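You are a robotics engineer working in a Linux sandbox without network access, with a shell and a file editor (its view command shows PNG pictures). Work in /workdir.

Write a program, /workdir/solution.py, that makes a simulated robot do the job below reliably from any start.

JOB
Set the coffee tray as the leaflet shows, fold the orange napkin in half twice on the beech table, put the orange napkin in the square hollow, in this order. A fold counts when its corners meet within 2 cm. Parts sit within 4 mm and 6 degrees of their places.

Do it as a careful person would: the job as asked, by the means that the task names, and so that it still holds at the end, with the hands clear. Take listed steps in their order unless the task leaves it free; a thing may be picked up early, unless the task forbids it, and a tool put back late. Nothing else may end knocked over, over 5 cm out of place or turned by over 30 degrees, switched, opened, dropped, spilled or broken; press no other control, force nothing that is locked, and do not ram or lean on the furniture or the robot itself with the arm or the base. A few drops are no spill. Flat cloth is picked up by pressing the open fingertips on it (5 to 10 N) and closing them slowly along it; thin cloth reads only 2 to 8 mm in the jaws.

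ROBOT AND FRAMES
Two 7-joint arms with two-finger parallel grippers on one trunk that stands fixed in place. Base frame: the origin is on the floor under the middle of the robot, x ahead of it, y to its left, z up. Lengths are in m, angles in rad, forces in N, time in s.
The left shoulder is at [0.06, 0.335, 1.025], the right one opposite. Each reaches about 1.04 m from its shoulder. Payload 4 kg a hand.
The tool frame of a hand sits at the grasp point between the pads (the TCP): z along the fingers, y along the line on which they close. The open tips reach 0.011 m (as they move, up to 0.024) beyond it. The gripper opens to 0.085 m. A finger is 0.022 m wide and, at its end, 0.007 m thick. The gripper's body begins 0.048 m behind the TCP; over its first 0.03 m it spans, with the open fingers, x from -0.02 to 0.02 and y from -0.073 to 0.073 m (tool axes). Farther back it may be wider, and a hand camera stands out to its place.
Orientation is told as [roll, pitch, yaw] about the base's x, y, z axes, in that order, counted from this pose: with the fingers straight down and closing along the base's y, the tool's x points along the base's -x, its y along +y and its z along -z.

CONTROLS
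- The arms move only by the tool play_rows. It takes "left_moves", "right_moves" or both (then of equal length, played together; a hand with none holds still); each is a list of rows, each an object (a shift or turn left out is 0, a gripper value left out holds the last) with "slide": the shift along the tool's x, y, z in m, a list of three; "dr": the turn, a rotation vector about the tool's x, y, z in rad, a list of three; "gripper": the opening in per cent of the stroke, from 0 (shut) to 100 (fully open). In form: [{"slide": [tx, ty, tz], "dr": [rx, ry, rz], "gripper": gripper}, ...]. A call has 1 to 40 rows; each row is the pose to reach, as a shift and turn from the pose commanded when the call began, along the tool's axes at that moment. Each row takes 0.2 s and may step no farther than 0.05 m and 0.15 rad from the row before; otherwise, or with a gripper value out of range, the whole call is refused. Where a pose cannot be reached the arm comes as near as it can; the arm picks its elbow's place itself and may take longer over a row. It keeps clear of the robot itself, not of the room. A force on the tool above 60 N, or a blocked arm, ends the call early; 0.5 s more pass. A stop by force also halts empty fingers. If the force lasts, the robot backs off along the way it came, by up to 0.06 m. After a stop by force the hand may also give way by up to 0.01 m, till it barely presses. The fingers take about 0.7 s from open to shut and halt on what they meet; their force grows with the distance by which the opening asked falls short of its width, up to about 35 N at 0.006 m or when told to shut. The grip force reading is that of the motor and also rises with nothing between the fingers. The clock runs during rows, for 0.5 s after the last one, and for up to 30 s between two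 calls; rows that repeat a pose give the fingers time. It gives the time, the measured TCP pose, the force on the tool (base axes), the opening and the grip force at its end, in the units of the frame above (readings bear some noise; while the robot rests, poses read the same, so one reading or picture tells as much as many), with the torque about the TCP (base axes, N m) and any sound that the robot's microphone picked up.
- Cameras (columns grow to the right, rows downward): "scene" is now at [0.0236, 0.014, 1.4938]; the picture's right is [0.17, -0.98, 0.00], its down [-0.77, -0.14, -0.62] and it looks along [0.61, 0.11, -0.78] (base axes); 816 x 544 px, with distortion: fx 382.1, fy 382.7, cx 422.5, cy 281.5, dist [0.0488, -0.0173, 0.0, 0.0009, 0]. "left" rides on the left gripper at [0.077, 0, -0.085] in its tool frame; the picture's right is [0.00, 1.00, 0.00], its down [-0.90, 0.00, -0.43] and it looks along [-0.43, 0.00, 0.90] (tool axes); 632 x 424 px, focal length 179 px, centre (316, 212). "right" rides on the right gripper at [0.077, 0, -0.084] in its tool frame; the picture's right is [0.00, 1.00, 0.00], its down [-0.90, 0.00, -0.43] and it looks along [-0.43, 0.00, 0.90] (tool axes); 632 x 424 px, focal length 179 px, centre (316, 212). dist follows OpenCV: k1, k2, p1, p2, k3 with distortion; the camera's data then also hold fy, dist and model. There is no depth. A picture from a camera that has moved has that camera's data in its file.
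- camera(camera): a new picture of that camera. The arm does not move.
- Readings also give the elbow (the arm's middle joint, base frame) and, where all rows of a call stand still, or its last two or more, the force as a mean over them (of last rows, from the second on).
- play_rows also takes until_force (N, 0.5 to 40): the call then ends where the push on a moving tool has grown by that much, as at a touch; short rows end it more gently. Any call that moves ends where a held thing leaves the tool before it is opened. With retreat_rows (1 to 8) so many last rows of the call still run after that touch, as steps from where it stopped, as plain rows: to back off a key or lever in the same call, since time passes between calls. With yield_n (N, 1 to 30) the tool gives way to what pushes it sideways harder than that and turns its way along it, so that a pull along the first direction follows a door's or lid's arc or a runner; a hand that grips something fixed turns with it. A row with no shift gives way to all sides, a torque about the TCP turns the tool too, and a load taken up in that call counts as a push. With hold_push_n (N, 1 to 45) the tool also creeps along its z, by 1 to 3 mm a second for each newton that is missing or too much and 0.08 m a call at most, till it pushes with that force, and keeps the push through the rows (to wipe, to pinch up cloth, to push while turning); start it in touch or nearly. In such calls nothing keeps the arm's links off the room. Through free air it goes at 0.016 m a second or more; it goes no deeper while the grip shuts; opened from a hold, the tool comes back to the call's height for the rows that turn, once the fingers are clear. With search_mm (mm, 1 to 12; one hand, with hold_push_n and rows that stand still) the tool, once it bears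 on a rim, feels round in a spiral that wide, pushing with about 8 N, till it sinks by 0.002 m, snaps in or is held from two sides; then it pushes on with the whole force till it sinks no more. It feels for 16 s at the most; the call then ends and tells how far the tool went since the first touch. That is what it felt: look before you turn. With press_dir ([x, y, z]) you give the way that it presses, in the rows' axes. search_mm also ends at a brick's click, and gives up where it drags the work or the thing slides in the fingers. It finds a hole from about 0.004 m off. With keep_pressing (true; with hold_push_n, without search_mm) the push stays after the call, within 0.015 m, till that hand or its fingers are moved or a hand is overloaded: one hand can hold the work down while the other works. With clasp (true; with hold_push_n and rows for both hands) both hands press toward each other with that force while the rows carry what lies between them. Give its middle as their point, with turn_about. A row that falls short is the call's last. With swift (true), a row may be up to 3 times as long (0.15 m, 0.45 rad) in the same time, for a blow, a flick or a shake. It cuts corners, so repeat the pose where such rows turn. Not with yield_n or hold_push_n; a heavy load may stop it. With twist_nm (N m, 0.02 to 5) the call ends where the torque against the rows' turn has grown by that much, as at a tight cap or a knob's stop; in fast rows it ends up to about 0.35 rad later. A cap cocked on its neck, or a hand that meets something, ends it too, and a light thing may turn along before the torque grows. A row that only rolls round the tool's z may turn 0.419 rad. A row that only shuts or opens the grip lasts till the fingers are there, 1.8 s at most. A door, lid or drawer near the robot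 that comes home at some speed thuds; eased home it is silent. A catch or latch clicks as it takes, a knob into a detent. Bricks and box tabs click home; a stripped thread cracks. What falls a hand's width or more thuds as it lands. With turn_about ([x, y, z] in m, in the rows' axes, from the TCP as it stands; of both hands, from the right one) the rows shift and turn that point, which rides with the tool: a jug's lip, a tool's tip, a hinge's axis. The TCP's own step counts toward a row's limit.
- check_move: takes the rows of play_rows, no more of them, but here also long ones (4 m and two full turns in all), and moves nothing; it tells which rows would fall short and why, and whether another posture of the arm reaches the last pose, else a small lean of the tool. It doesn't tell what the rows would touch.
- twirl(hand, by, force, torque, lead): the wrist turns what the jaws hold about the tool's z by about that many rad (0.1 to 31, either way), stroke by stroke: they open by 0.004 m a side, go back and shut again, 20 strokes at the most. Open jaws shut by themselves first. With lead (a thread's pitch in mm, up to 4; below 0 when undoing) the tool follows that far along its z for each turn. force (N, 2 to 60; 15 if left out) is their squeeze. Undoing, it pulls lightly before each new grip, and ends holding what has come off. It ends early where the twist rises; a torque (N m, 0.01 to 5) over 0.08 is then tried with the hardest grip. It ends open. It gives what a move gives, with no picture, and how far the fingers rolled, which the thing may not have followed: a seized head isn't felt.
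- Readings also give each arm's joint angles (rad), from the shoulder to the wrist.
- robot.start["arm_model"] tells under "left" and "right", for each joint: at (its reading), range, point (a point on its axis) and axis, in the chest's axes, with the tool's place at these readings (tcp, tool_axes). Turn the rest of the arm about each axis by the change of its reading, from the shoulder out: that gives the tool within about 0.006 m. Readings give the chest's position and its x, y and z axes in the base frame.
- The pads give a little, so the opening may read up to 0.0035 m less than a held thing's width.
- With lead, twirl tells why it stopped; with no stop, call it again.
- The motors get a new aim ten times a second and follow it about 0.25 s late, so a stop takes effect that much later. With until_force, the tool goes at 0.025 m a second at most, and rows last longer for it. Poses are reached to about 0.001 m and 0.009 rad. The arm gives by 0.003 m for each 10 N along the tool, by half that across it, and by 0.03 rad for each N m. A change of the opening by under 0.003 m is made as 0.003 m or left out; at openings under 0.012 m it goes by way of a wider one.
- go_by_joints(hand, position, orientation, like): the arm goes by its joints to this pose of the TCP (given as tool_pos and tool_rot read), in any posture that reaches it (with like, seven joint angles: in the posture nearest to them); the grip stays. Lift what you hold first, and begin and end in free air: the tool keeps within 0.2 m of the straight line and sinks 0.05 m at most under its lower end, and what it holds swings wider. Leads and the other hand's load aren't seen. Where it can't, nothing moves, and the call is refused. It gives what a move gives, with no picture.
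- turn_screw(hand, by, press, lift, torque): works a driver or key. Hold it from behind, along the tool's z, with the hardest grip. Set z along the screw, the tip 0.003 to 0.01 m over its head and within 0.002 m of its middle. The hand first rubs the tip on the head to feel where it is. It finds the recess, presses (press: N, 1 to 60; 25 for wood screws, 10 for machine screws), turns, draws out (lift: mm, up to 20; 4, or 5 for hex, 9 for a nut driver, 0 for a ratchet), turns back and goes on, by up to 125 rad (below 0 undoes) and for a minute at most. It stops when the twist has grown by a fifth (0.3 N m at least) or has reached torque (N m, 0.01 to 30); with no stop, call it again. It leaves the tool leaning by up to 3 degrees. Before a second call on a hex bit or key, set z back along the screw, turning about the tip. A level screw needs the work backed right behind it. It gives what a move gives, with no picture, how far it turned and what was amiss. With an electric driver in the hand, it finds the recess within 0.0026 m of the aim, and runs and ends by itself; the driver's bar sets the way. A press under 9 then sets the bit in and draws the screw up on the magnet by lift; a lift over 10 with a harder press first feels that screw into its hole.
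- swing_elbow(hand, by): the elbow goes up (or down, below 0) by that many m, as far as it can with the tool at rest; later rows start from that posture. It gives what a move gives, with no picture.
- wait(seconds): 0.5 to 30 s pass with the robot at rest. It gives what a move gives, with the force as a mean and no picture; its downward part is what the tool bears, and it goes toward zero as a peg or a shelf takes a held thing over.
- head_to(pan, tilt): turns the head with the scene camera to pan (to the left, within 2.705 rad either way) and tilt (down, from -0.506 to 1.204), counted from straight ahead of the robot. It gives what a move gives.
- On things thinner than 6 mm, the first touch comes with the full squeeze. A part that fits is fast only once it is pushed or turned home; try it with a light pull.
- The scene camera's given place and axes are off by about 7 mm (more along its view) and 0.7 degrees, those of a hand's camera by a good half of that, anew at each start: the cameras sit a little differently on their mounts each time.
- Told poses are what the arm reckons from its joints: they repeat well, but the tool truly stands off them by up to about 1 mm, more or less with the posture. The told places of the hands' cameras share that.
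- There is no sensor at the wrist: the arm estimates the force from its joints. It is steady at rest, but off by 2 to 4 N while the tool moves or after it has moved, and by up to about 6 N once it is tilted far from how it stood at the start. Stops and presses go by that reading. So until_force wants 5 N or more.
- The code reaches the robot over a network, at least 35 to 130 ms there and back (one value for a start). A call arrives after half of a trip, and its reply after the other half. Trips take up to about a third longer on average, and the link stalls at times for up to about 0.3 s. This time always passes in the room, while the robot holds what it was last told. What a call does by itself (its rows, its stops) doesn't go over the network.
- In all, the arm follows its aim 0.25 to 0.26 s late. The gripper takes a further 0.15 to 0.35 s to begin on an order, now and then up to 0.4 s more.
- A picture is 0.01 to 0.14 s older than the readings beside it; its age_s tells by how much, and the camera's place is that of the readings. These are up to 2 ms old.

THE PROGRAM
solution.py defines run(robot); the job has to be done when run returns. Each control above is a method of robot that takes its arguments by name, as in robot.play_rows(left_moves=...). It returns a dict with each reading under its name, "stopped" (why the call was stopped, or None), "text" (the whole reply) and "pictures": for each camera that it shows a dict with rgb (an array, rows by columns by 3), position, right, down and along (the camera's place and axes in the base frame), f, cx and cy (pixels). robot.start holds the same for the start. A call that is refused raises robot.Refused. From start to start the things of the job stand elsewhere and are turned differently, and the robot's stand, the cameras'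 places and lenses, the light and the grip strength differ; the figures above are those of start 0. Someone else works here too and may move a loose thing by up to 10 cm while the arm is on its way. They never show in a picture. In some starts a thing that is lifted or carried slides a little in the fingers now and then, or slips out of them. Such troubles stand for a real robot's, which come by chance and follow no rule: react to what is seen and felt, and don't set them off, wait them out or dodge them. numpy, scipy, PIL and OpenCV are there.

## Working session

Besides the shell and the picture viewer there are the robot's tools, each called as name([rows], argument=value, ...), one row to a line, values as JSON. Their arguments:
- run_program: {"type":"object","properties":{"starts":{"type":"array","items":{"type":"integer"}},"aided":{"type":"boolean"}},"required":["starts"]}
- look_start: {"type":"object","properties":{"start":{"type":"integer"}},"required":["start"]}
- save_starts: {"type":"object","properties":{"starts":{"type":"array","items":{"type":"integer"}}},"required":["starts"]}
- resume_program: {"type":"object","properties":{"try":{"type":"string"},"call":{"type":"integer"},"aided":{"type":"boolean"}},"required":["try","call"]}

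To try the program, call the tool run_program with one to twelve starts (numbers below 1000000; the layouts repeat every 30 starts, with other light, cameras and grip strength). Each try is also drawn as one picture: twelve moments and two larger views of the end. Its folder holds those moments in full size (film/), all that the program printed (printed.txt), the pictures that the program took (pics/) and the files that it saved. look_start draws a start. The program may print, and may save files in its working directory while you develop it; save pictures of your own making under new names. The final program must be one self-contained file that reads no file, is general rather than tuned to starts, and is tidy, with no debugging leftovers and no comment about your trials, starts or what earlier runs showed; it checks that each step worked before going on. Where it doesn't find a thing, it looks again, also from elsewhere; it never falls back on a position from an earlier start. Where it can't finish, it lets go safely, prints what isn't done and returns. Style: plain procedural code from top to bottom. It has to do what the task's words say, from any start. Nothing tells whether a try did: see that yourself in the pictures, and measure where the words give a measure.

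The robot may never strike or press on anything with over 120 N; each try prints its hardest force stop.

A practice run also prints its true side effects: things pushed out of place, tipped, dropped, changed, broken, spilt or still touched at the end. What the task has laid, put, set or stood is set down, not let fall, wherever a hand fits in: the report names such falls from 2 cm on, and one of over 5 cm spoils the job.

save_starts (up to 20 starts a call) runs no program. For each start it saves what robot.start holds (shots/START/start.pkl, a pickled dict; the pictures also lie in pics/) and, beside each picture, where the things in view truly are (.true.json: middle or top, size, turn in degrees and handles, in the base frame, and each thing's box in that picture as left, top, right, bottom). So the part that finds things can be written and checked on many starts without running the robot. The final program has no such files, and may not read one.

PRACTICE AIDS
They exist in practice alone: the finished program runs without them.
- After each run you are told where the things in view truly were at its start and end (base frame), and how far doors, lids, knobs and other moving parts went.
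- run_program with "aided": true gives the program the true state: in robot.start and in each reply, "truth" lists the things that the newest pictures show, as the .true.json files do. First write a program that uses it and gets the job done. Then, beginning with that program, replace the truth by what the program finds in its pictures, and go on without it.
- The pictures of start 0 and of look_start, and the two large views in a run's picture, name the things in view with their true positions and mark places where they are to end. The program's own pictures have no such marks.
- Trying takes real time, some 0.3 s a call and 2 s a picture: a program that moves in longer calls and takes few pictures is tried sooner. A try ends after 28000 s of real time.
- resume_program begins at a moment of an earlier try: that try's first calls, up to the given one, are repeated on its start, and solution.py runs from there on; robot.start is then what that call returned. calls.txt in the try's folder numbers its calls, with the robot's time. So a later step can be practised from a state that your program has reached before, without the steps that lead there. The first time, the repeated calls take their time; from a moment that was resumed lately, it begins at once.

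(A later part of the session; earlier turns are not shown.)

View /workdir/tmp/a.png

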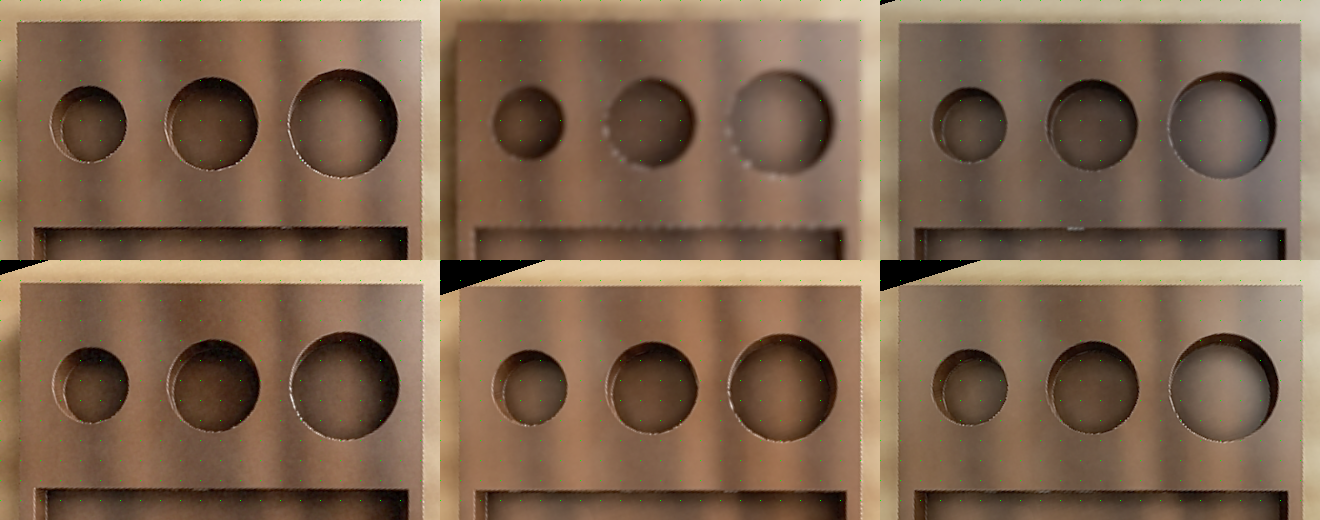

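```bash
cd /workdir && ls -la . src tmp runs | head -120 && cat src/a_core.py
```

```text
.:
total 44
drwxr-xr-x  8 agent agent 4096 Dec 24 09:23 .
drwxr-xr-x 22 root  root  4096 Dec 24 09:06 ..
drwxr-xr-x  2 agent agent 4096 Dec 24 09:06 pics
drwxr-xr-x 19 agent agent 4096 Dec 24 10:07 runs
drwxr-xr-x 32 agent agent 4096 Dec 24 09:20 shots
-rw-r--r--  1 agent agent 8454 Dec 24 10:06 solution.py
drwxr-xr-x  2 agent agent 4096 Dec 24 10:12 src
drwxr-xr-x  3 agent agent 4096 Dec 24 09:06 start0
drwxr-xr-x  2 agent agent 4096 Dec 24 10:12 tmp

runs:
total 76
drwxr-xr-x 19 agent agent 4096 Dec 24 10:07 .
drwxr-xr-x  8 agent agent 4096 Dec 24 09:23 ..
drwxr-xr-x  4 agent agent 4096 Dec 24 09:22 003_start0
drwxr-xr-x  4 agent agent 4096 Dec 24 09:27 004_start0
drwxr-xr-x  4 agent agent 4096 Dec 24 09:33 005_start0
drwxr-xr-x  4 agent agent 4096 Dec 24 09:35 005_start1
drwxr-xr-x  4 agent agent 4096 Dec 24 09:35 005_start2
drwxr-xr-x  4 agent agent 4096 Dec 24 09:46 006_start0
drwxr-xr-x  4 agent agent 4096 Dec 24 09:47 006_start1
drwxr-xr-x  4 agent agent 4096 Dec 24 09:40 006_start2
drwxr-xr-x  4 agent agent 4096 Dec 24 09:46 006_start4
drwxr-xr-x  4 agent agent 4096 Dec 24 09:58 007_start4
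drwxr-xr-x  4 agent agent 4096 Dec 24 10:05 008_start4
drwxr-xr-x  4 agent agent 4096 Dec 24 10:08 009_start0
drwxr-xr-x  4 agent agent 4096 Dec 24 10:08 009_start13
drwxr-xr-x  4 agent agent 4096 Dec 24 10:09 009_start17
drwxr-xr-x  4 agent agent 4096 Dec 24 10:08 009_start26
drwxr-xr-x  4 agent agent 4096 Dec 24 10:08 009_start3
drwxr-xr-x  4 agent agent 4096 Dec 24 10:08 009_start9

src:
total 56
drwxr-xr-x 2 agent agent  4096 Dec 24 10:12 .
drwxr-xr-x 8 agent agent  4096 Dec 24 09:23 ..
-rw-r--r-- 1 agent agent 16473 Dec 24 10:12 a_core.py
-rw-r--r-- 1 agent agent   814 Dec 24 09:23 x1.py
-rw-r--r-- 1 agent agent  1397 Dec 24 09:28 x2.py
-rw-r--r-- 1 agent agent  2402 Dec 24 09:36 x3.py
-rw-r--r-- 1 agent agent  2116 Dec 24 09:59 x4.py
-rw-r--r-- 1 agent agent  2003 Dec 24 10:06 x5.py
-rw-r--r-- 1 agent agent  6451 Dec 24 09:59 x_lib.py

tmp:
total 208992
drwxr-xr-x 2 agent agent      4096 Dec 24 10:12 .
drwxr-xr-x 8 agent agent      4096 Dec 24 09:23 ..
-rw-r--r-- 1 agent agent    184216 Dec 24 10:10 a.jpg
-rw-r--r-- 1 agent agent    759542 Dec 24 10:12 a.png
-rw-r--r-- 1 agent agent    316972 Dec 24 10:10 b.jpg
-rw-r--r-- 1 agent agent   2024375 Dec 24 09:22 b.png
-rw-r--r-- 1 agent agent    271723 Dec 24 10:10 c.jpg
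-rw-r--r-- 1 agent agent 103682695 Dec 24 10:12 cal.pkl
-rw-r--r-- 1 agent agent      2282 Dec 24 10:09 cal.py
-rw-r--r-- 1 agent agent      1542 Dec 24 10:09 cal2.py
-rw-r--r-- 1 agent agent  18015339 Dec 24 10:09 cal_0.pkl
-rw-r--r-- 1 agent agent  18016310 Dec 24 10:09 cal_13.pkl
-rw-r--r-- 1 agent agent  18014212 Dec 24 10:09 cal_17.pkl
-rw-r--r-- 1 agent agent  18014994 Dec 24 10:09 cal_26.pkl
-rw-r--r-- 1 agent agent  13974220 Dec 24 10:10 cal_3.pkl
-rw-r--r-- 1 agent agent  18014719 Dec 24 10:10 cal_9.pkl
-rw-r--r-- 1 agent agent      1276 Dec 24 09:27 col.py
-rw-r--r-- 1 agent agent       483 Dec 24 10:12 dev.py
-rw-r--r-- 1 agent agent       685 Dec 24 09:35 mm.py
-rw-r--r-- 1 agent agent       516 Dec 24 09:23 mont.py
-rw-r--r-- 1 agent agent       567 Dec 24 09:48 mz.py
-rw-r--r-- 1 agent agent      1774 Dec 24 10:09 prof.py
-rw-r--r-- 1 agent agent       435 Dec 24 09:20 sheet.py
-rw-r--r-- 1 agent agent    769642 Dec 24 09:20 sheet0.jpg
-rw-r--r-- 1 agent agent    780723 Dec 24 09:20 sheet1.jpg
-rw-r--r-- 1 agent agent    797990 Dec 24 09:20 sheet2.jpg
-rw-r--r-- 1 agent agent    285660 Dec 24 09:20 sheet3.jpg
-rw-r--r-- 1 agent agent       911 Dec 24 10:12 t1.py
"""Set the coffee tray, fold the napkin in half twice and put it in the square hollow.

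Once the table is found, all places are given in its frame: x runs from its front
edge to the back, y to the left and z up from its top.
"""
import itertools

import cv2
import numpy as np
from scipy.ndimage import map_coordinates, maximum_filter
from scipy.optimize import least_squares
from scipy.spatial.transform import Rotation

HANDS = ("left", "right")
OTHER = {"left": "right", "right": "left"}
SIDE = {"left": 1.0, "right": -1.0}
UP = np.array([0.0, 0.0, 1.0])
STROKE = 0.085
WRIST_TO_TCP = 0.3095
WRIST_REACH = 0.72
CAMERA_IN_TOOL = np.array([0.077, 0.0, -0.085])

# What is known in this run: the robot, its last readings, the frame, the cameras' mounts, the things.
world = {}


# ---------------------------------------------------------------- geometry

def unit(vector):
    return vector / np.maximum(np.linalg.norm(vector, axis=-1, keepdims=True), 1e-9)


def turn(vector):
    return Rotation.from_rotvec(vector).as_matrix()


def wrap(angle):
    return (angle + np.pi) % (2 * np.pi) - np.pi


def direction(angle):
    return np.array([np.cos(angle), np.sin(angle), 0.0])


def at_height(point, z):
    return np.array([point[0], point[1], z])


def grid(*ranges):
    return np.stack(np.meshgrid(*ranges, indexing="ij"), -1)


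def tool_axes(heading, tilt, lean=None):
    """Tool axes with the camera toward heading and the fingers tilted toward lean (or heading)."""
    lean = heading if lean is None else lean
    return turn(tilt * direction(lean - np.pi / 2)) @ turn(heading * UP) @ np.diag([1.0, -1.0, -1.0])


def tip_length(opening):
    """How far the fingertips reach beyond the TCP; they swing forward as they close."""
    return 0.0243 - 0.057 + np.sqrt(0.057 ** 2 - (opening / 2 - 0.006) ** 2)


def gripper_boxes(opening):
    """The gripper as boxes (low corner, high corner) in the tool frame."""
    half, tip = opening / 2, tip_length(opening)
    boxes = [((-0.011, half, tip - 0.009), (0.011, half + 0.0075, tip)),
             ((-0.011, half, tip - 0.038), (0.011, half + 0.012, tip - 0.009)),
             ((-0.016, half, tip - 0.055), (0.016, half + 0.031, tip - 0.038))]
    for a, b in ((0.0, 0.33), (0.33, 0.67), (0.67, 1.0)):
        inner = min(half + (0.008 - half) * t for t in (a, b))
        outer = max(half + 0.033 + (0.036 - half) * t for t in (a, b))
        boxes.append(((-0.02, inner, tip - 0.055 - 0.04 * b), (0.02, outer, tip - 0.055 - 0.04 * a)))
    boxes += [((low[0], -high[1], low[2]), (high[0], -low[1], high[2])) for low, high in boxes]
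    boxes += [((-0.015, -0.025, -0.095), (0.015, 0.025, -0.046)),
              ((-0.02, -0.07, -0.098), (0.02, 0.07, -0.07)),
              ((-0.04, -0.04, -0.26), (0.04, 0.04, -0.093)),
              ((-0.057, -0.019, -0.12), (-0.03, 0.019, -0.077)),
              ((0.06, -0.018, -0.12), (0.101, 0.018, -0.079)),
              ((0.03, -0.048, -0.165), (0.085, 0.048, -0.133))]
    return np.array(boxes)


# ---------------------------------------------------------------- moving

def to_frame(point):
    return world["axes"].T @ (np.asarray(point, float) - world["origin"])


def shoulder(hand):
    return to_frame([0.06, 0.335 * SIDE[hand], 1.025])


def bearing(hand, point):
    offset = point - shoulder(hand)
    return np.arctan2(offset[1], offset[0])


def pose(hand):
    now = world["now"]
    axes = Rotation.from_euler("xyz", now[hand + "_tool_rot"]).as_matrix() @ np.diag([-1.0, 1.0, -1.0])
    return to_frame(now[hand + "_tool_pos"]), world["axes"].T @ axes


def width(hand):
    return world["now"][hand + "_width"]


def reaches(hand, position, axes):
    return 0.28 < np.linalg.norm(position - WRIST_TO_TCP * axes[:, 2] - shoulder(hand)) < WRIST_REACH


def lean_and_spin(hand, position, axes):
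    """Tool axes as a lean and a spin; the spin is counted within the range of the wrist."""
    side = np.cross(-UP, axes[:, 2])
    lean = unit(side) * np.arctan2(np.linalg.norm(side), -axes[2, 2])
    level = turn(-lean) @ axes[:, 0]
    middle = bearing(hand, position) + 0.9
    return lean, middle + wrap(np.arctan2(level[1], level[0]) - middle)


def play(rows, **options):
    moves = {hand + "_moves": rows[hand] for hand in rows}
    world["now"] = world["robot"].play_rows(**moves, **options)
    return world["now"]["stopped"]


def move(paths, speed=0.22, opening=None, **options):
    """Lead hands together through their lists of (position, axes). Tells why it stopped, if it did."""
    poses = {hand: [pose(hand)] for hand in paths}
    for goals in zip(*paths.values()):
        legs, count = {}, 1
        for hand, goal in zip(paths, goals):
            a, b = (np.r_[p, np.hstack(lean_and_spin(hand, p, axes))] for p, axes in (poses[hand][-1], goal))
            angle = np.linalg.norm(b[3:6] - a[3:6]) + abs(b[6] - a[6])
            count = max(count, np.linalg.norm(b[:3] - a[:3]) / (0.2 * speed), angle / 0.14)
            legs[hand] = a, b
        for hand, (a, b) in legs.items():
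            for step in np.linspace(a, b, int(np.ceil(count)) + 1)[1:]:
                poses[hand].append((step[:3], turn(step[3:6]) @ tool_axes(step[6], 0.0)))
    jaws = {} if opening is None else {"gripper": min(100.0, 100 * opening / STROKE)}
    for first in range(0, len(poses[hand]) - 1, 40):
        rows = {}
        for hand in paths:
            start, frame = poses[hand][first]
            rows[hand] = [{"slide": (frame.T @ (p - start)).tolist(),
                           "dr": Rotation.from_matrix(frame.T @ axes).as_rotvec().tolist(), **jaws}
                          for p, axes in poses[hand][first + 1:first + 41]]
        if play(rows, **options):
            break
    return world["now"]["stopped"]


def shift(hands, offset, **options):
    return move({hand: [(pose(hand)[0] + offset, pose(hand)[1])] for hand in hands}, **options)


def grip(hands, openings, **options):
    rows = [{"gripper": float(np.clip(100 * opening / STROKE, 0, 100))} for opening in openings]
    return play({hand: rows for hand in hands}, **options)


def view_pose(hand, target, distance, heading=None, tilt=0.1):
    """A pose in reach from which the hand's camera sees the target clear of the fingers."""
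    lean = bearing(hand, target)
    for tilt in np.arange(tilt, 1.3, 0.05):
        axes = tool_axes(lean if heading is None else heading, tilt, lean)
        position = target - axes @ (CAMERA_IN_TOOL + distance * np.array([-0.15, 0.0, 0.99]))
        if reaches(hand, position, axes):
            break
    return position, axes


# ---------------------------------------------------------------- pictures

def make_view(camera, picture):
    """A picture with its camera's data as told, in the present frame."""
    u, _, vt = np.linalg.svd(np.column_stack([picture[key] for key in ("right", "down", "along")]))
    view = {"rgb": picture["rgb"], "position": to_frame(picture["position"]), "axes": world["axes"].T @ u @ vt,
            "focal": np.array([picture["f"], picture.get("fy", picture["f"])]),
            "centre": np.array([picture["cx"], picture["cy"]]) - 0.5, "dist": picture.get("dist")}
    if camera in HANDS:
        view["tool"], view["opening"] = pose(camera), width(camera)
    return view


def remounted(view, mount):
    return {**view, "position": view["position"] + view["axes"] @ mount[:3], "axes": view["axes"] @ turn(mount[3:])}


def project(view, points):
    local = (points - view["position"]) @ view["axes"]
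    flat = local[..., :2] / np.maximum(local[..., 2:], 0.004)
    if view["dist"] is not None:
        k1, k2, p1, p2, k3 = view["dist"]
        x, y = flat[..., 0], flat[..., 1]
        r2 = np.minimum(x * x + y * y, 2.5)
        radial = 1 + r2 * (k1 + r2 * (k2 + r2 * k3))
        flat = np.stack([x * radial + 2 * p1 * x * y + p2 * (r2 + 2 * x * x),
                         y * radial + 2 * p2 * x * y + p1 * (r2 + 2 * y * y)], -1)
    return flat * view["focal"] + view["centre"]


def sample(image, pixels):
    """Values of an image at (column, row) places; zero outside it."""
    if image.ndim == 3:
        return np.stack([sample(image[..., i], pixels) for i in range(image.shape[2])], -1)
    return map_coordinates(image, [pixels[..., 1], pixels[..., 0]], np.float32, order=1)


def prepared(view):
    """Add the colour gradients and the mask of what the hand itself doesn't hide."""
    free = np.ones(view["rgb"].shape[:2], np.uint8)
    if "tool" in view:
        position, axes = view["tool"]
        for box in gripper_boxes(view["opening"])[:-4]:
            pixels = project(view, position + grid(*box.T).reshape(-1, 3) @ axes.T)
            cv2.fillConvexPoly(free, cv2.convexHull(pixels.round().astype(np.int32)), 0)
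    red, green, blue = np.log(cv2.GaussianBlur(view["rgb"].astype(np.float32), (0, 0), 0.8) + 40).transpose(2, 0, 1)
    colour = np.dstack([(red + green + blue) / 3, 2 * (red - green), 1.5 * (green - blue)])
    return {**view, "free": cv2.erode(free, np.ones((3, 3), np.uint8)),
            "dx": cv2.Sobel(colour, -1, 1, 0, scale=0.125), "dy": cv2.Sobel(colour, -1, 0, 1, scale=0.125)}


def snapshot(camera):
    return make_view(camera, world["robot"].camera(camera=camera)["pictures"][camera])


def look(camera):
    return prepared(remounted(snapshot(camera), world["mount"][camera]))


def image_normals(view, points, tangents):
    pixels = project(view, points)
    along = unit(project(view, points + 0.0005 * tangents) - pixels)
    return pixels, along[..., ::-1] * [1, -1]


def edge_strength(view, pixels, normals):
    """How much more the colour changes across than along the outline at these places."""
    dx, dy = sample(view["dx"], pixels), sample(view["dy"], pixels)
    across = np.linalg.norm(dx * normals[..., :1] + dy * normals[..., 1:], axis=-1)
    along = np.linalg.norm(dy * normals[..., :1] - dx * normals[..., 1:], axis=-1)
    return np.maximum(across - 1.5 * along, 0) * (sample(view["free"], pixels) > 0.99)


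def outline_score(view, points, tangents):
    """From 0 to 1: how well outlines (the last axis but one runs along each) lie on edges."""
    pixels, normals = image_normals(view, points, tangents)
    strength = edge_strength(view, pixels, normals)
    seen = np.maximum(sample(view["free"], pixels).sum(-1), 0.4 * points.shape[-2])
    return (strength / (strength + 0.03)).sum(-1) / seen


def nearest_edges(view, points, tangents, span):
    """For each outline point: the nearby edge's pixel, its normal, and whether there is one."""
    pixels, normals = image_normals(view, points, tangents)
    steps = np.arange(-span, span + 0.1, 0.25)
    strength = edge_strength(view, pixels[:, None] + steps[:, None] * normals[:, None], normals[:, None])
    strength = cv2.GaussianBlur(strength, (7, 1), 1.5, borderType=cv2.BORDER_REPLICATE)
    peaks = strength * (strength >= maximum_filter(strength, (1, 3)))
    peaks[:, [0, -1]] = 0
    best = (peaks / (peaks + 0.05) * np.exp(-0.5 * (steps / span) ** 2)).argmax(1)
    return pixels + steps[best, None] * normals, normals, peaks[np.arange(len(best)), best] > 0.012


def fit_outline(views, outline, place, freedom, spans=(3, 2, 1.5)):
    """Settle a body's outline on the edges of the views.

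    outline(eye) gives points and tangents in the body's frame, place is (position, axes), and each
    row of freedom is a way (shift, turn) in which it may move, as large as is to be expected.
    Returns the place and the share of the visible outline that lies on edges.
    """
    def moved(amounts):
        step = amounts @ freedom
        return place[0] + step[:3], turn(step[3:]) @ place[1]

    def misses(amounts):
        position, axes = moved(amounts)
        gaps = [((project(view, position + points @ axes.T) - edges) * normals).sum(1)
                for view, points, edges, normals in matches]
        return np.concatenate(gaps + [0.5 * amounts])

    amounts = np.zeros(len(freedom))
    for span in spans:
        position, axes = moved(amounts)
        matches, seen = [], 0
        for view in views:
            points, tangents = outline(axes.T @ (view["position"] - position))
            edges, normals, found = nearest_edges(view, position + points @ axes.T, tangents @ axes.T, span)
            matches.append((view, points[found], edges[found], normals[found]))
            seen += max(sample(view["free"], project(view, position + points @ axes.T)).sum(), 0.3 * len(points))
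        amounts = least_squares(misses, amounts, loss="cauchy", f_scale=span / 3).x
    return moved(amounts), (np.abs(misses(amounts)[:-len(amounts)]) < 0.8).sum() / seen


# ---------------------------------------------------------------- the hand cameras' mounts

def matched_rays(views):
    """Features seen in two of the views: the views' numbers and both rays in camera axes."""
    sift = cv2.SIFT_create(2500, contrastThreshold=0.015, enable_precise_upscale=True)
    features = []
    for view in views:
        keys, marks = sift.detectAndCompute(cv2.cvtColor(view["rgb"], cv2.COLOR_RGB2GRAY), prepared(view)["free"])
        flat = (np.array([key.pt for key in keys]) - view["centre"]) / view["focal"]
        features.append((np.c_[flat, np.ones(len(flat))], np.sqrt(marks / marks.sum(1, keepdims=True))))
    pairs = []
    for i, j in itertools.combinations(range(len(views)), 2):
        for best, second in cv2.BFMatcher().knnMatch(features[i][1], features[j][1], k=2):
            if best.distance < 0.8 * second.distance:
                pairs.append((i, j, features[i][0][best.queryIdx], features[j][0][best.trainIdx]))
    return [np.array(column) for column in zip(*pairs)]


def pad_edges(view):
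    """The two edges of each open pad that stand out against the room, with the way off the pad."""
    position, axes = view["tool"]
    tip, edges = tip_length(view["opening"]), []
    for y in (-view["opening"] / 2, view["opening"] / 2):
        edges += [((x, y, tip), (1, 0, 0), (0, 0, 1)) for x in np.linspace(-0.008, 0.009, 14)]
        edges += [((-0.011, y, tip - z), (0, 0, 1), (-1, 0, 0)) for z in np.linspace(0.004, 0.032, 14)]
    points, tangents, outward = np.array(edges, float).transpose(1, 0, 2) @ axes.T
    return position + points, tangents, outward


def find_mount(views):
    """How a camera truly sits on its hand, from features of the room and from its own fingers."""
    first, second, rays_a, rays_b = matched_rays(views)
    places, frames = (np.array([view[key] for view in views]) for key in ("position", "axes"))
    blend = {**views[-1], "rgb": np.mean([view["rgb"] for view in views], 0)}
    points, tangents, outward = pad_edges(blend)

    def ray_gaps(mount):
        axes, eyes = frames @ turn(mount[3:]), places + frames @ mount[:3]
        a, b = np.einsum("nij,nj->ni", axes[first], rays_a), np.einsum("nij,nj->ni", axes[second], rays_b)
        plane_a, plane_b = np.cross(eyes[second] - eyes[first], a), np.cross(eyes[second] - eyes[first], b)
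        slopes = np.c_[np.einsum("nji,nj->ni", axes[second], plane_a)[:, :2],
                       np.einsum("nji,nj->ni", axes[first], plane_b)[:, :2]]
        return blend["focal"][0] * (plane_a * b).sum(1) / np.maximum(np.linalg.norm(slopes, axis=1), 1e-9)

    def all_gaps(mount):
        pads = ((project(remounted(blend, mount), points) - edges) * normals).sum(1)[found]
        return np.r_[ray_gaps(mount)[good], np.tile(pads, 4)]

    mount = np.zeros(6)
    for limit in (10, 3):
        good = np.abs(ray_gaps(mount)) < limit
        mount = least_squares(lambda m: np.r_[ray_gaps(m)[good], m / 0.01], mount,
                              loss="cauchy", f_scale=limit / 3, x_scale=0.01).x
    near, far = np.arange(-0.003, 0.0031, 0.0005), np.arange(-0.012, 0.0121, 0.0005)
    offsets = grid(near, near, far).reshape(-1, 1, 3) @ blend["tool"][1].T
    grey, view = np.log(blend["rgb"].mean(2) + 20), remounted(blend, mount)
    outside, inside = (sample(grey, project(view, points + offsets + step * outward)) for step in (0.0015, -0.0015))
    mount[:3] -= blend["axes"].T @ offsets[np.minimum(outside - inside, 0.6).sum(1).argmax(), 0]
    blend = {**prepared(blend), "free": np.ones(grey.shape)}
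    for limit in (3, 1.5):
        good = np.abs(ray_gaps(mount)) < limit
        edges, normals, found = nearest_edges(remounted(blend, mount), points, tangents, limit)
        mount = least_squares(all_gaps, mount, loss="cauchy", f_scale=limit / 3, x_scale=0.01).x
    return mount, good.sum() > 80 and found.mean() > 0.7
```

```bash
cd /workdir && cat src/x_lib.py && cat tmp/dev.py tmp/t1.py tmp/mont.py tmp/mm.py tmp/mz.py
```

```text
import numpy as np, pickle, time, cv2
from scipy.spatial.transform import Rotation as Rot
R0=np.diag([-1.,1.,-1.])
S={}
PICS={}
def rot(r=0,p=0,y=0): return Rot.from_euler('xyz',[r,p,y]).as_matrix()@R0
def pose(h): return np.array(S['r'][h+'_tool_pos']),rot(*S['r'][h+'_tool_rot'])
def init(robot): S['robot']=robot; S['r']=robot.start
def nap(r=None):
    for t in (r or S['r']).get('truth') or []:
        if 'napkin' in t['name']: return t
def report(tag,hs):
    r=S['r']
    print(f"[{r['clock']}] {tag} {time.time()-S['t']:.1f}s",*[f"{h} p{r[h+'_tool_pos']} r{r[h+'_tool_rot']} F{r[h+'_ft_force']} w{r[h+'_width']} g{r[h+'_gripper_force']}" for h in hs],r['stopped'],[l for l in r['text'].split('\n') if not l.startswith(('left','right','chest','head','clock'))])
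def play(rows,**kw):
    S['t']=time.time()
    S['r']=S['robot'].play_rows(**{h+'_moves':v for h,v in rows.items()},**kw); report('play',list(rows))
def go(step=0.04,opts={},nmin=1,**goals):
    n=nmin
    for h,(p,R,g) in goals.items():
        p0,Ra=pose(h); n=max(n,int(np.linalg.norm(np.array(p)-p0)/step)+1,int(Rot.from_matrix(Ra.T@R).magnitude()/0.13)+1)
    n=min(n,40)
    kw={}
    for h,(p,R,g) in goals.items():
        p0,Ra=pose(h); d=Ra.T@(np.array(p)-p0); w=Rot.from_matrix(Ra.T@R).as_rotvec()
        kw[h]=[dict(slide=(d*(i+1)/n).tolist(),dr=(w*(i+1)/n).tolist(),**({} if g is None else dict(gripper=g))) for i in range(n)]
    play(kw,**opts)
def cam(n,c):
    r=S['robot'].camera(camera=c); PICS[n]=r['pictures'][c]; PICS[n]['truth']=r.get('truth'); PICS[n]['state']={k:v for k,v in S['r'].items() if k not in('pictures','truth')}
    t=nap(r)
    if t: print(n,t['own_corners'],t.get('lies_open'),{k:v for k,v in t.items() if k not in ('own_corners','lies_open','name','box','corners')})
    pickle.dump(PICS,open('pics.pkl','wb'))
    return t
def tool(heading,tilt,roll=0):
    return Rot.from_euler('z',heading).as_matrix()@Rot.from_euler('y',-tilt).as_matrix()@np.diag([1.,-1,-1])@Rot.from_euler('z',roll).as_matrix()
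def project(pic,P):
    d=np.asarray(P,float)-pic['position']; z=np.maximum(d@pic['along'],1e-3); x=d@pic['right']/z; y=d@pic['down']/z
    k1,k2,p1,p2,k3=pic.get('dist',np.zeros(5)); r2=np.minimum(x*x+y*y,3); k=1+r2*(k1+r2*(k2+r2*k3))
    xd=x*k+2*p1*x*y+p2*(r2+2*x*x); yd=y*k+p1*(r2+2*y*y)+2*p2*x*y
    return np.stack([pic['f']*xd+pic['cx'],pic.get('fy',pic['f'])*yd+pic['cy']],-1)
def topview(pic,x0=0.42,x1=1.0,y0=-0.15,y1=0.45,z=0.742,res=0.001):
    X,Y=np.meshgrid(np.arange(x1,x0,-res),np.arange(y1,y0,-res),indexing='ij')
    P=np.stack([X,Y,X*0+z],-1); uv=project(pic,P).astype(np.float32)
    return cv2.remap(pic['rgb'],uv[...,0],uv[...,1],cv2.INTER_CUBIC),P
def napmask(im):
    f=cv2.GaussianBlur(im.astype(np.float32),(0,0),1.5); R,G,B=f[...,0],f[...,1],f[...,2]
    m=((R-G)/np.maximum(R-B,10)>0.58)&(np.log((R+3)/(G+3))>0.38)&(R>120)
    m=cv2.morphologyEx(m.astype(np.uint8),cv2.MORPH_CLOSE,np.ones((9,9)))
    c=max(cv2.findContours(m,0,1)[0],key=cv2.contourArea)
    return c[:,0]
def joints():
    r=S['r']; print('   J',r['left_joint angles'],r['left_elbow'],r['right_joint angles'],r['right_elbow'])
def path(step=0.04,opts={},**goals):
    cur={h:pose(h) for h in goals}; out={h:[] for h in goals}
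    for k in range(len(next(iter(goals.values())))):
        n=1
        for h in goals:
            p,R,g=goals[h][k]; p0,Ra=cur[h]; n=max(n,int(np.linalg.norm(np.array(p)-p0)/step)+1,int(Rot.from_matrix(Ra.T@R).magnitude()/0.14)+1)
        for h in goals:
            p,R,g=goals[h][k]; p=np.array(p,float); p0,Ra=cur[h]; w=Rot.from_matrix(Ra.T@R).as_rotvec()
            out[h]+=[(p0+(p-p0)*(i+1)/n,Ra@Rot.from_rotvec(w*(i+1)/n).as_matrix(),g) for i in range(n)]; cur[h]=(p,R)
    N=len(out[h])
    for a in range(0,N,40):
        kw={}
        for h in goals:
            p0,Ra=pose(h)
            if a: p0,Ra,_=out[h][a-1]
            kw[h]=[dict(slide=(Ra.T@(p-p0)).tolist(),dr=Rot.from_matrix(Ra.T@R).as_rotvec().tolist(),**({} if g is None else dict(gripper=g))) for p,R,g in out[h][a:a+40]]
        play(kw,**opts)
        if S['r']['stopped']: break
def tipto(p,R,reach=0.023):
    return np.array(p,float)-R[:,2]*reach+np.array([0,0,0.011*abs(R[2,0])])
def pinch(h,xy,R,op=40,force=7):
    p=tipto([xy[0],xy[1],0.74],R)
    path(**{h:[(p+[0,0,0.09],R,op),(p+[0,0,0.012],R,op)]})
    Ra=pose(h)[1]
    play({h:[dict(gripper=g) for g in [op]*5+list(np.linspace(op,0,5)[1:])]},hold_push_n=force,press_dir=(Ra.T@[0,0,-1.]).tolist())
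def park():
    l,r=pose('left')[0],pose('right')[0]
    L,Rr=np.array([0.55,0.5,1.0]),np.array([0.55,-0.3,1.0])
    path(left=[((l+L)/2,rot(0,0,-1.6),50),(L,tool(-0.3,0.4),50)],right=[((r+Rr)/2,rot(0,0,-1.5),50),(Rr,tool(0.3,0.4),50)])
    joints()
import builtins
def print(*a):
    with open('log.txt','a') as f: builtins.print(*a,file=f)
SH={'left':np.array([0.06,0.335,1.025]),'right':np.array([0.06,-0.335,1.025])}
def truth():
    return np.array(cam('t%d'%len(PICS),'scene')['own_corners'])
def orient(h,xy,close_dir,mint=0.0):
    az=np.arctan2(*(np.array(xy)-SH[h][:2])[::-1])
    hd=np.arctan2(close_dir[1],close_dir[0])+np.pi/2
    hd=az+(hd-az+np.pi/2)%np.pi-np.pi/2
    for t in np.arange(mint,0.9,0.05):
        R=tool(hd,t); W=tipto([*xy,0.74],R)-0.3095*R[:,2]
        if np.linalg.norm(W+[0,0,0.08]-SH[h])<0.715: break
    print('orient',h,np.round(xy,3),round(hd,2),round(t,2))
    return R
def pinch(h,xy,R,op=50,force=7):
    p=tipto([xy[0],xy[1],0.74],R)
    path(**{h:[(p+[0,0,0.08],R,op),(p+[0,0,0.004],R,op)]})
    cam('pa%d'%S.setdefault('n',0),h)
    Ra=pose(h)[1]
    play({h:[dict(gripper=g) for g in [op]*3+list(np.linspace(op,0,6)[1:])]},hold_push_n=force,press_dir=(Ra.T@[0,0,-1.]).tolist())
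    path(**{h:[(p+[0,0,0.03],R,0)]})
    cam('pb%d'%S['n'],h); S['n']+=1
    return S['r'][h+'_width']>0.0004
def tp(p,R): return np.array(p,float)-R[:,2]*0.02
def pinch2(goal,op=45,force=7):
    ps={h:tipto([*xy,0.74],R) for h,(xy,R) in goal.items()}
    path(**{h:[(ps[h]+[0,0,0.08],R,op),(ps[h]+[0,0,0.003],R,op)] for h,(xy,R) in goal.items()});joints()
    for h in goal:
        Ra=pose(h)[1]
        play({h:[dict(gripper=g) for g in [op]*3+list(np.linspace(op,0,6)[1:])]},hold_push_n=force,press_dir=(Ra.T@[0,0,-1.]).tolist())
def away(op=50):
    path(**{h:[(pose(h)[0]+[0,0,0.08],pose(h)[1],None),(p,R,op)] for h,p,R in (('left',[0.55,0.5,1.0],tool(-0.3,0.4)),('right',[0.55,-0.3,1.0],tool(0.3,0.4)))})
def unit(v): return v/np.linalg.norm(v)
import glob,pickle,time,sys
for f in sorted(glob.glob('/workdir/src/[a-w]_*.py')): exec(compile(open(f).read(),f,'exec'))
np.set_printoptions(suppress=True,linewidth=200,precision=4)
def load9(s):
    p=pickle.load(open(f'/workdir/runs/009_start{s}/pics.pkl','rb')); world.update(axes=np.eye(3),origin=np.array([0,0,0.74])); V={}; th={}
    for n,q in p.items():
        world['now']=q['state']; V[n]=make_view(n[:-1],q); th.update({t['name']:t for t in q['truth']})
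    return V,th
exec(open('/workdir/tmp/dev.py').read())
tiles=[];out={}
for s in (0,3,9,13,17,26):
    V,th=load9(s)
    for h in HANDS:
        t=time.time(); m,ok=find_mount([V[f'{h}{i}'] for i in range(5)]); m2,_=find_mount([V[f'{h}{i}'] for i in range(7)]); print(s,h,(m*1000).round(1),((m2-m)*1000).round(1),ok,round(time.time()-t,1))
        for n in V:
            if n.startswith(h): V[n]=remounted(V[n],m)
    out[s]=V,th
    w=th['walnut coffee tray']; R=turn(np.radians(w['yaw']+90)*UP); c=at_height(w['centre'],0)
    for n in ('right6',):
        P=grid(0.16-np.arange(260)*0.0005,0.11-np.arange(440)*0.0005,[0.016])[:,:,0]@R.T+c
        t=sample(V[n]['rgb'],project(V[n],P)); t=(255*(t/255)**0.7).astype(np.uint8)[...,::-1].copy(); t[::20,::20]=(0,255,0); tiles.append(t)
pickle.dump(out,open('/workdir/tmp/cal.pkl','wb'))
cv2.imwrite('/workdir/tmp/a.png',np.vstack([np.hstack(tiles[:3]),np.hstack(tiles[3:])]))
import pickle,cv2,numpy as np,sys,glob
d=sys.argv[1]
if d.isdigit(): d=glob.glob(f'/workdir/runs/{int(d):03d}_*')[0]
p=pickle.load(open(d+'/pics.pkl','rb'))
names=sys.argv[2:] or list(p)
ims=[]
for n in names:
    im=p[n]['rgb'][:,:,::-1]
    im=im[::-1,::-1] if im.shape[0]==424 else im[0:424,92:724]
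    im=im.copy(); cv2.putText(im,n,(5,25),0,0.8,(0,255,0),2); ims.append(im)
while len(ims)%3: ims.append(ims[0]*0)
cv2.imwrite('/workdir/tmp/a.jpg',np.vstack([np.hstack(ims[i:i+3]) for i in range(0,len(ims),3)]))
import pickle,cv2,numpy as np,sys,glob
# usage: mm.py run names... ; one row a start
rows=[]
sc=1.0
for d in sorted(glob.glob(f'/workdir/runs/{sys.argv[1]}*')):
    p=pickle.load(open(d+'/pics.pkl','rb')); ims=[]
    for n in sys.argv[2:]:
        if n not in p: ims.append(np.zeros((400,400,3),np.uint8)); continue
        im=p[n]['rgb'][:,:,::-1]
        im=cv2.resize(im[12:412,116:516],(400,400)) if im.shape[0]==424 else cv2.resize(im[90:370,280:560],(400,400),interpolation=cv2.INTER_CUBIC)
        im=im.copy(); cv2.putText(im,d.split('start')[-1]+' '+n,(5,25),0,0.7,(0,255,0),2); ims.append(im)
    rows.append(np.hstack(ims))
cv2.imwrite('/workdir/tmp/a.jpg',np.vstack(rows))
import pickle,cv2,numpy as np,sys,glob
rows=[]
for d in sorted(glob.glob(f'/workdir/runs/{sys.argv[1]}*')):
    p=pickle.load(open(d+'/pics.pkl','rb')); ims=[]
    for n in sys.argv[2:]:
        if n not in p: ims.append(np.zeros((300,300,3),np.uint8)); continue
        im=p[n]['rgb'][:,:,::-1]
        im=cv2.resize(im[130:330,216:416],(300,300),interpolation=cv2.INTER_CUBIC)
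        im=im.copy(); cv2.putText(im,d.split('start')[-1]+' '+n,(5,25),0,0.7,(0,255,0),2); ims.append(im)
    rows.append(np.hstack(ims))
cv2.imwrite('/workdir/tmp/a.jpg',np.vstack(rows))
```

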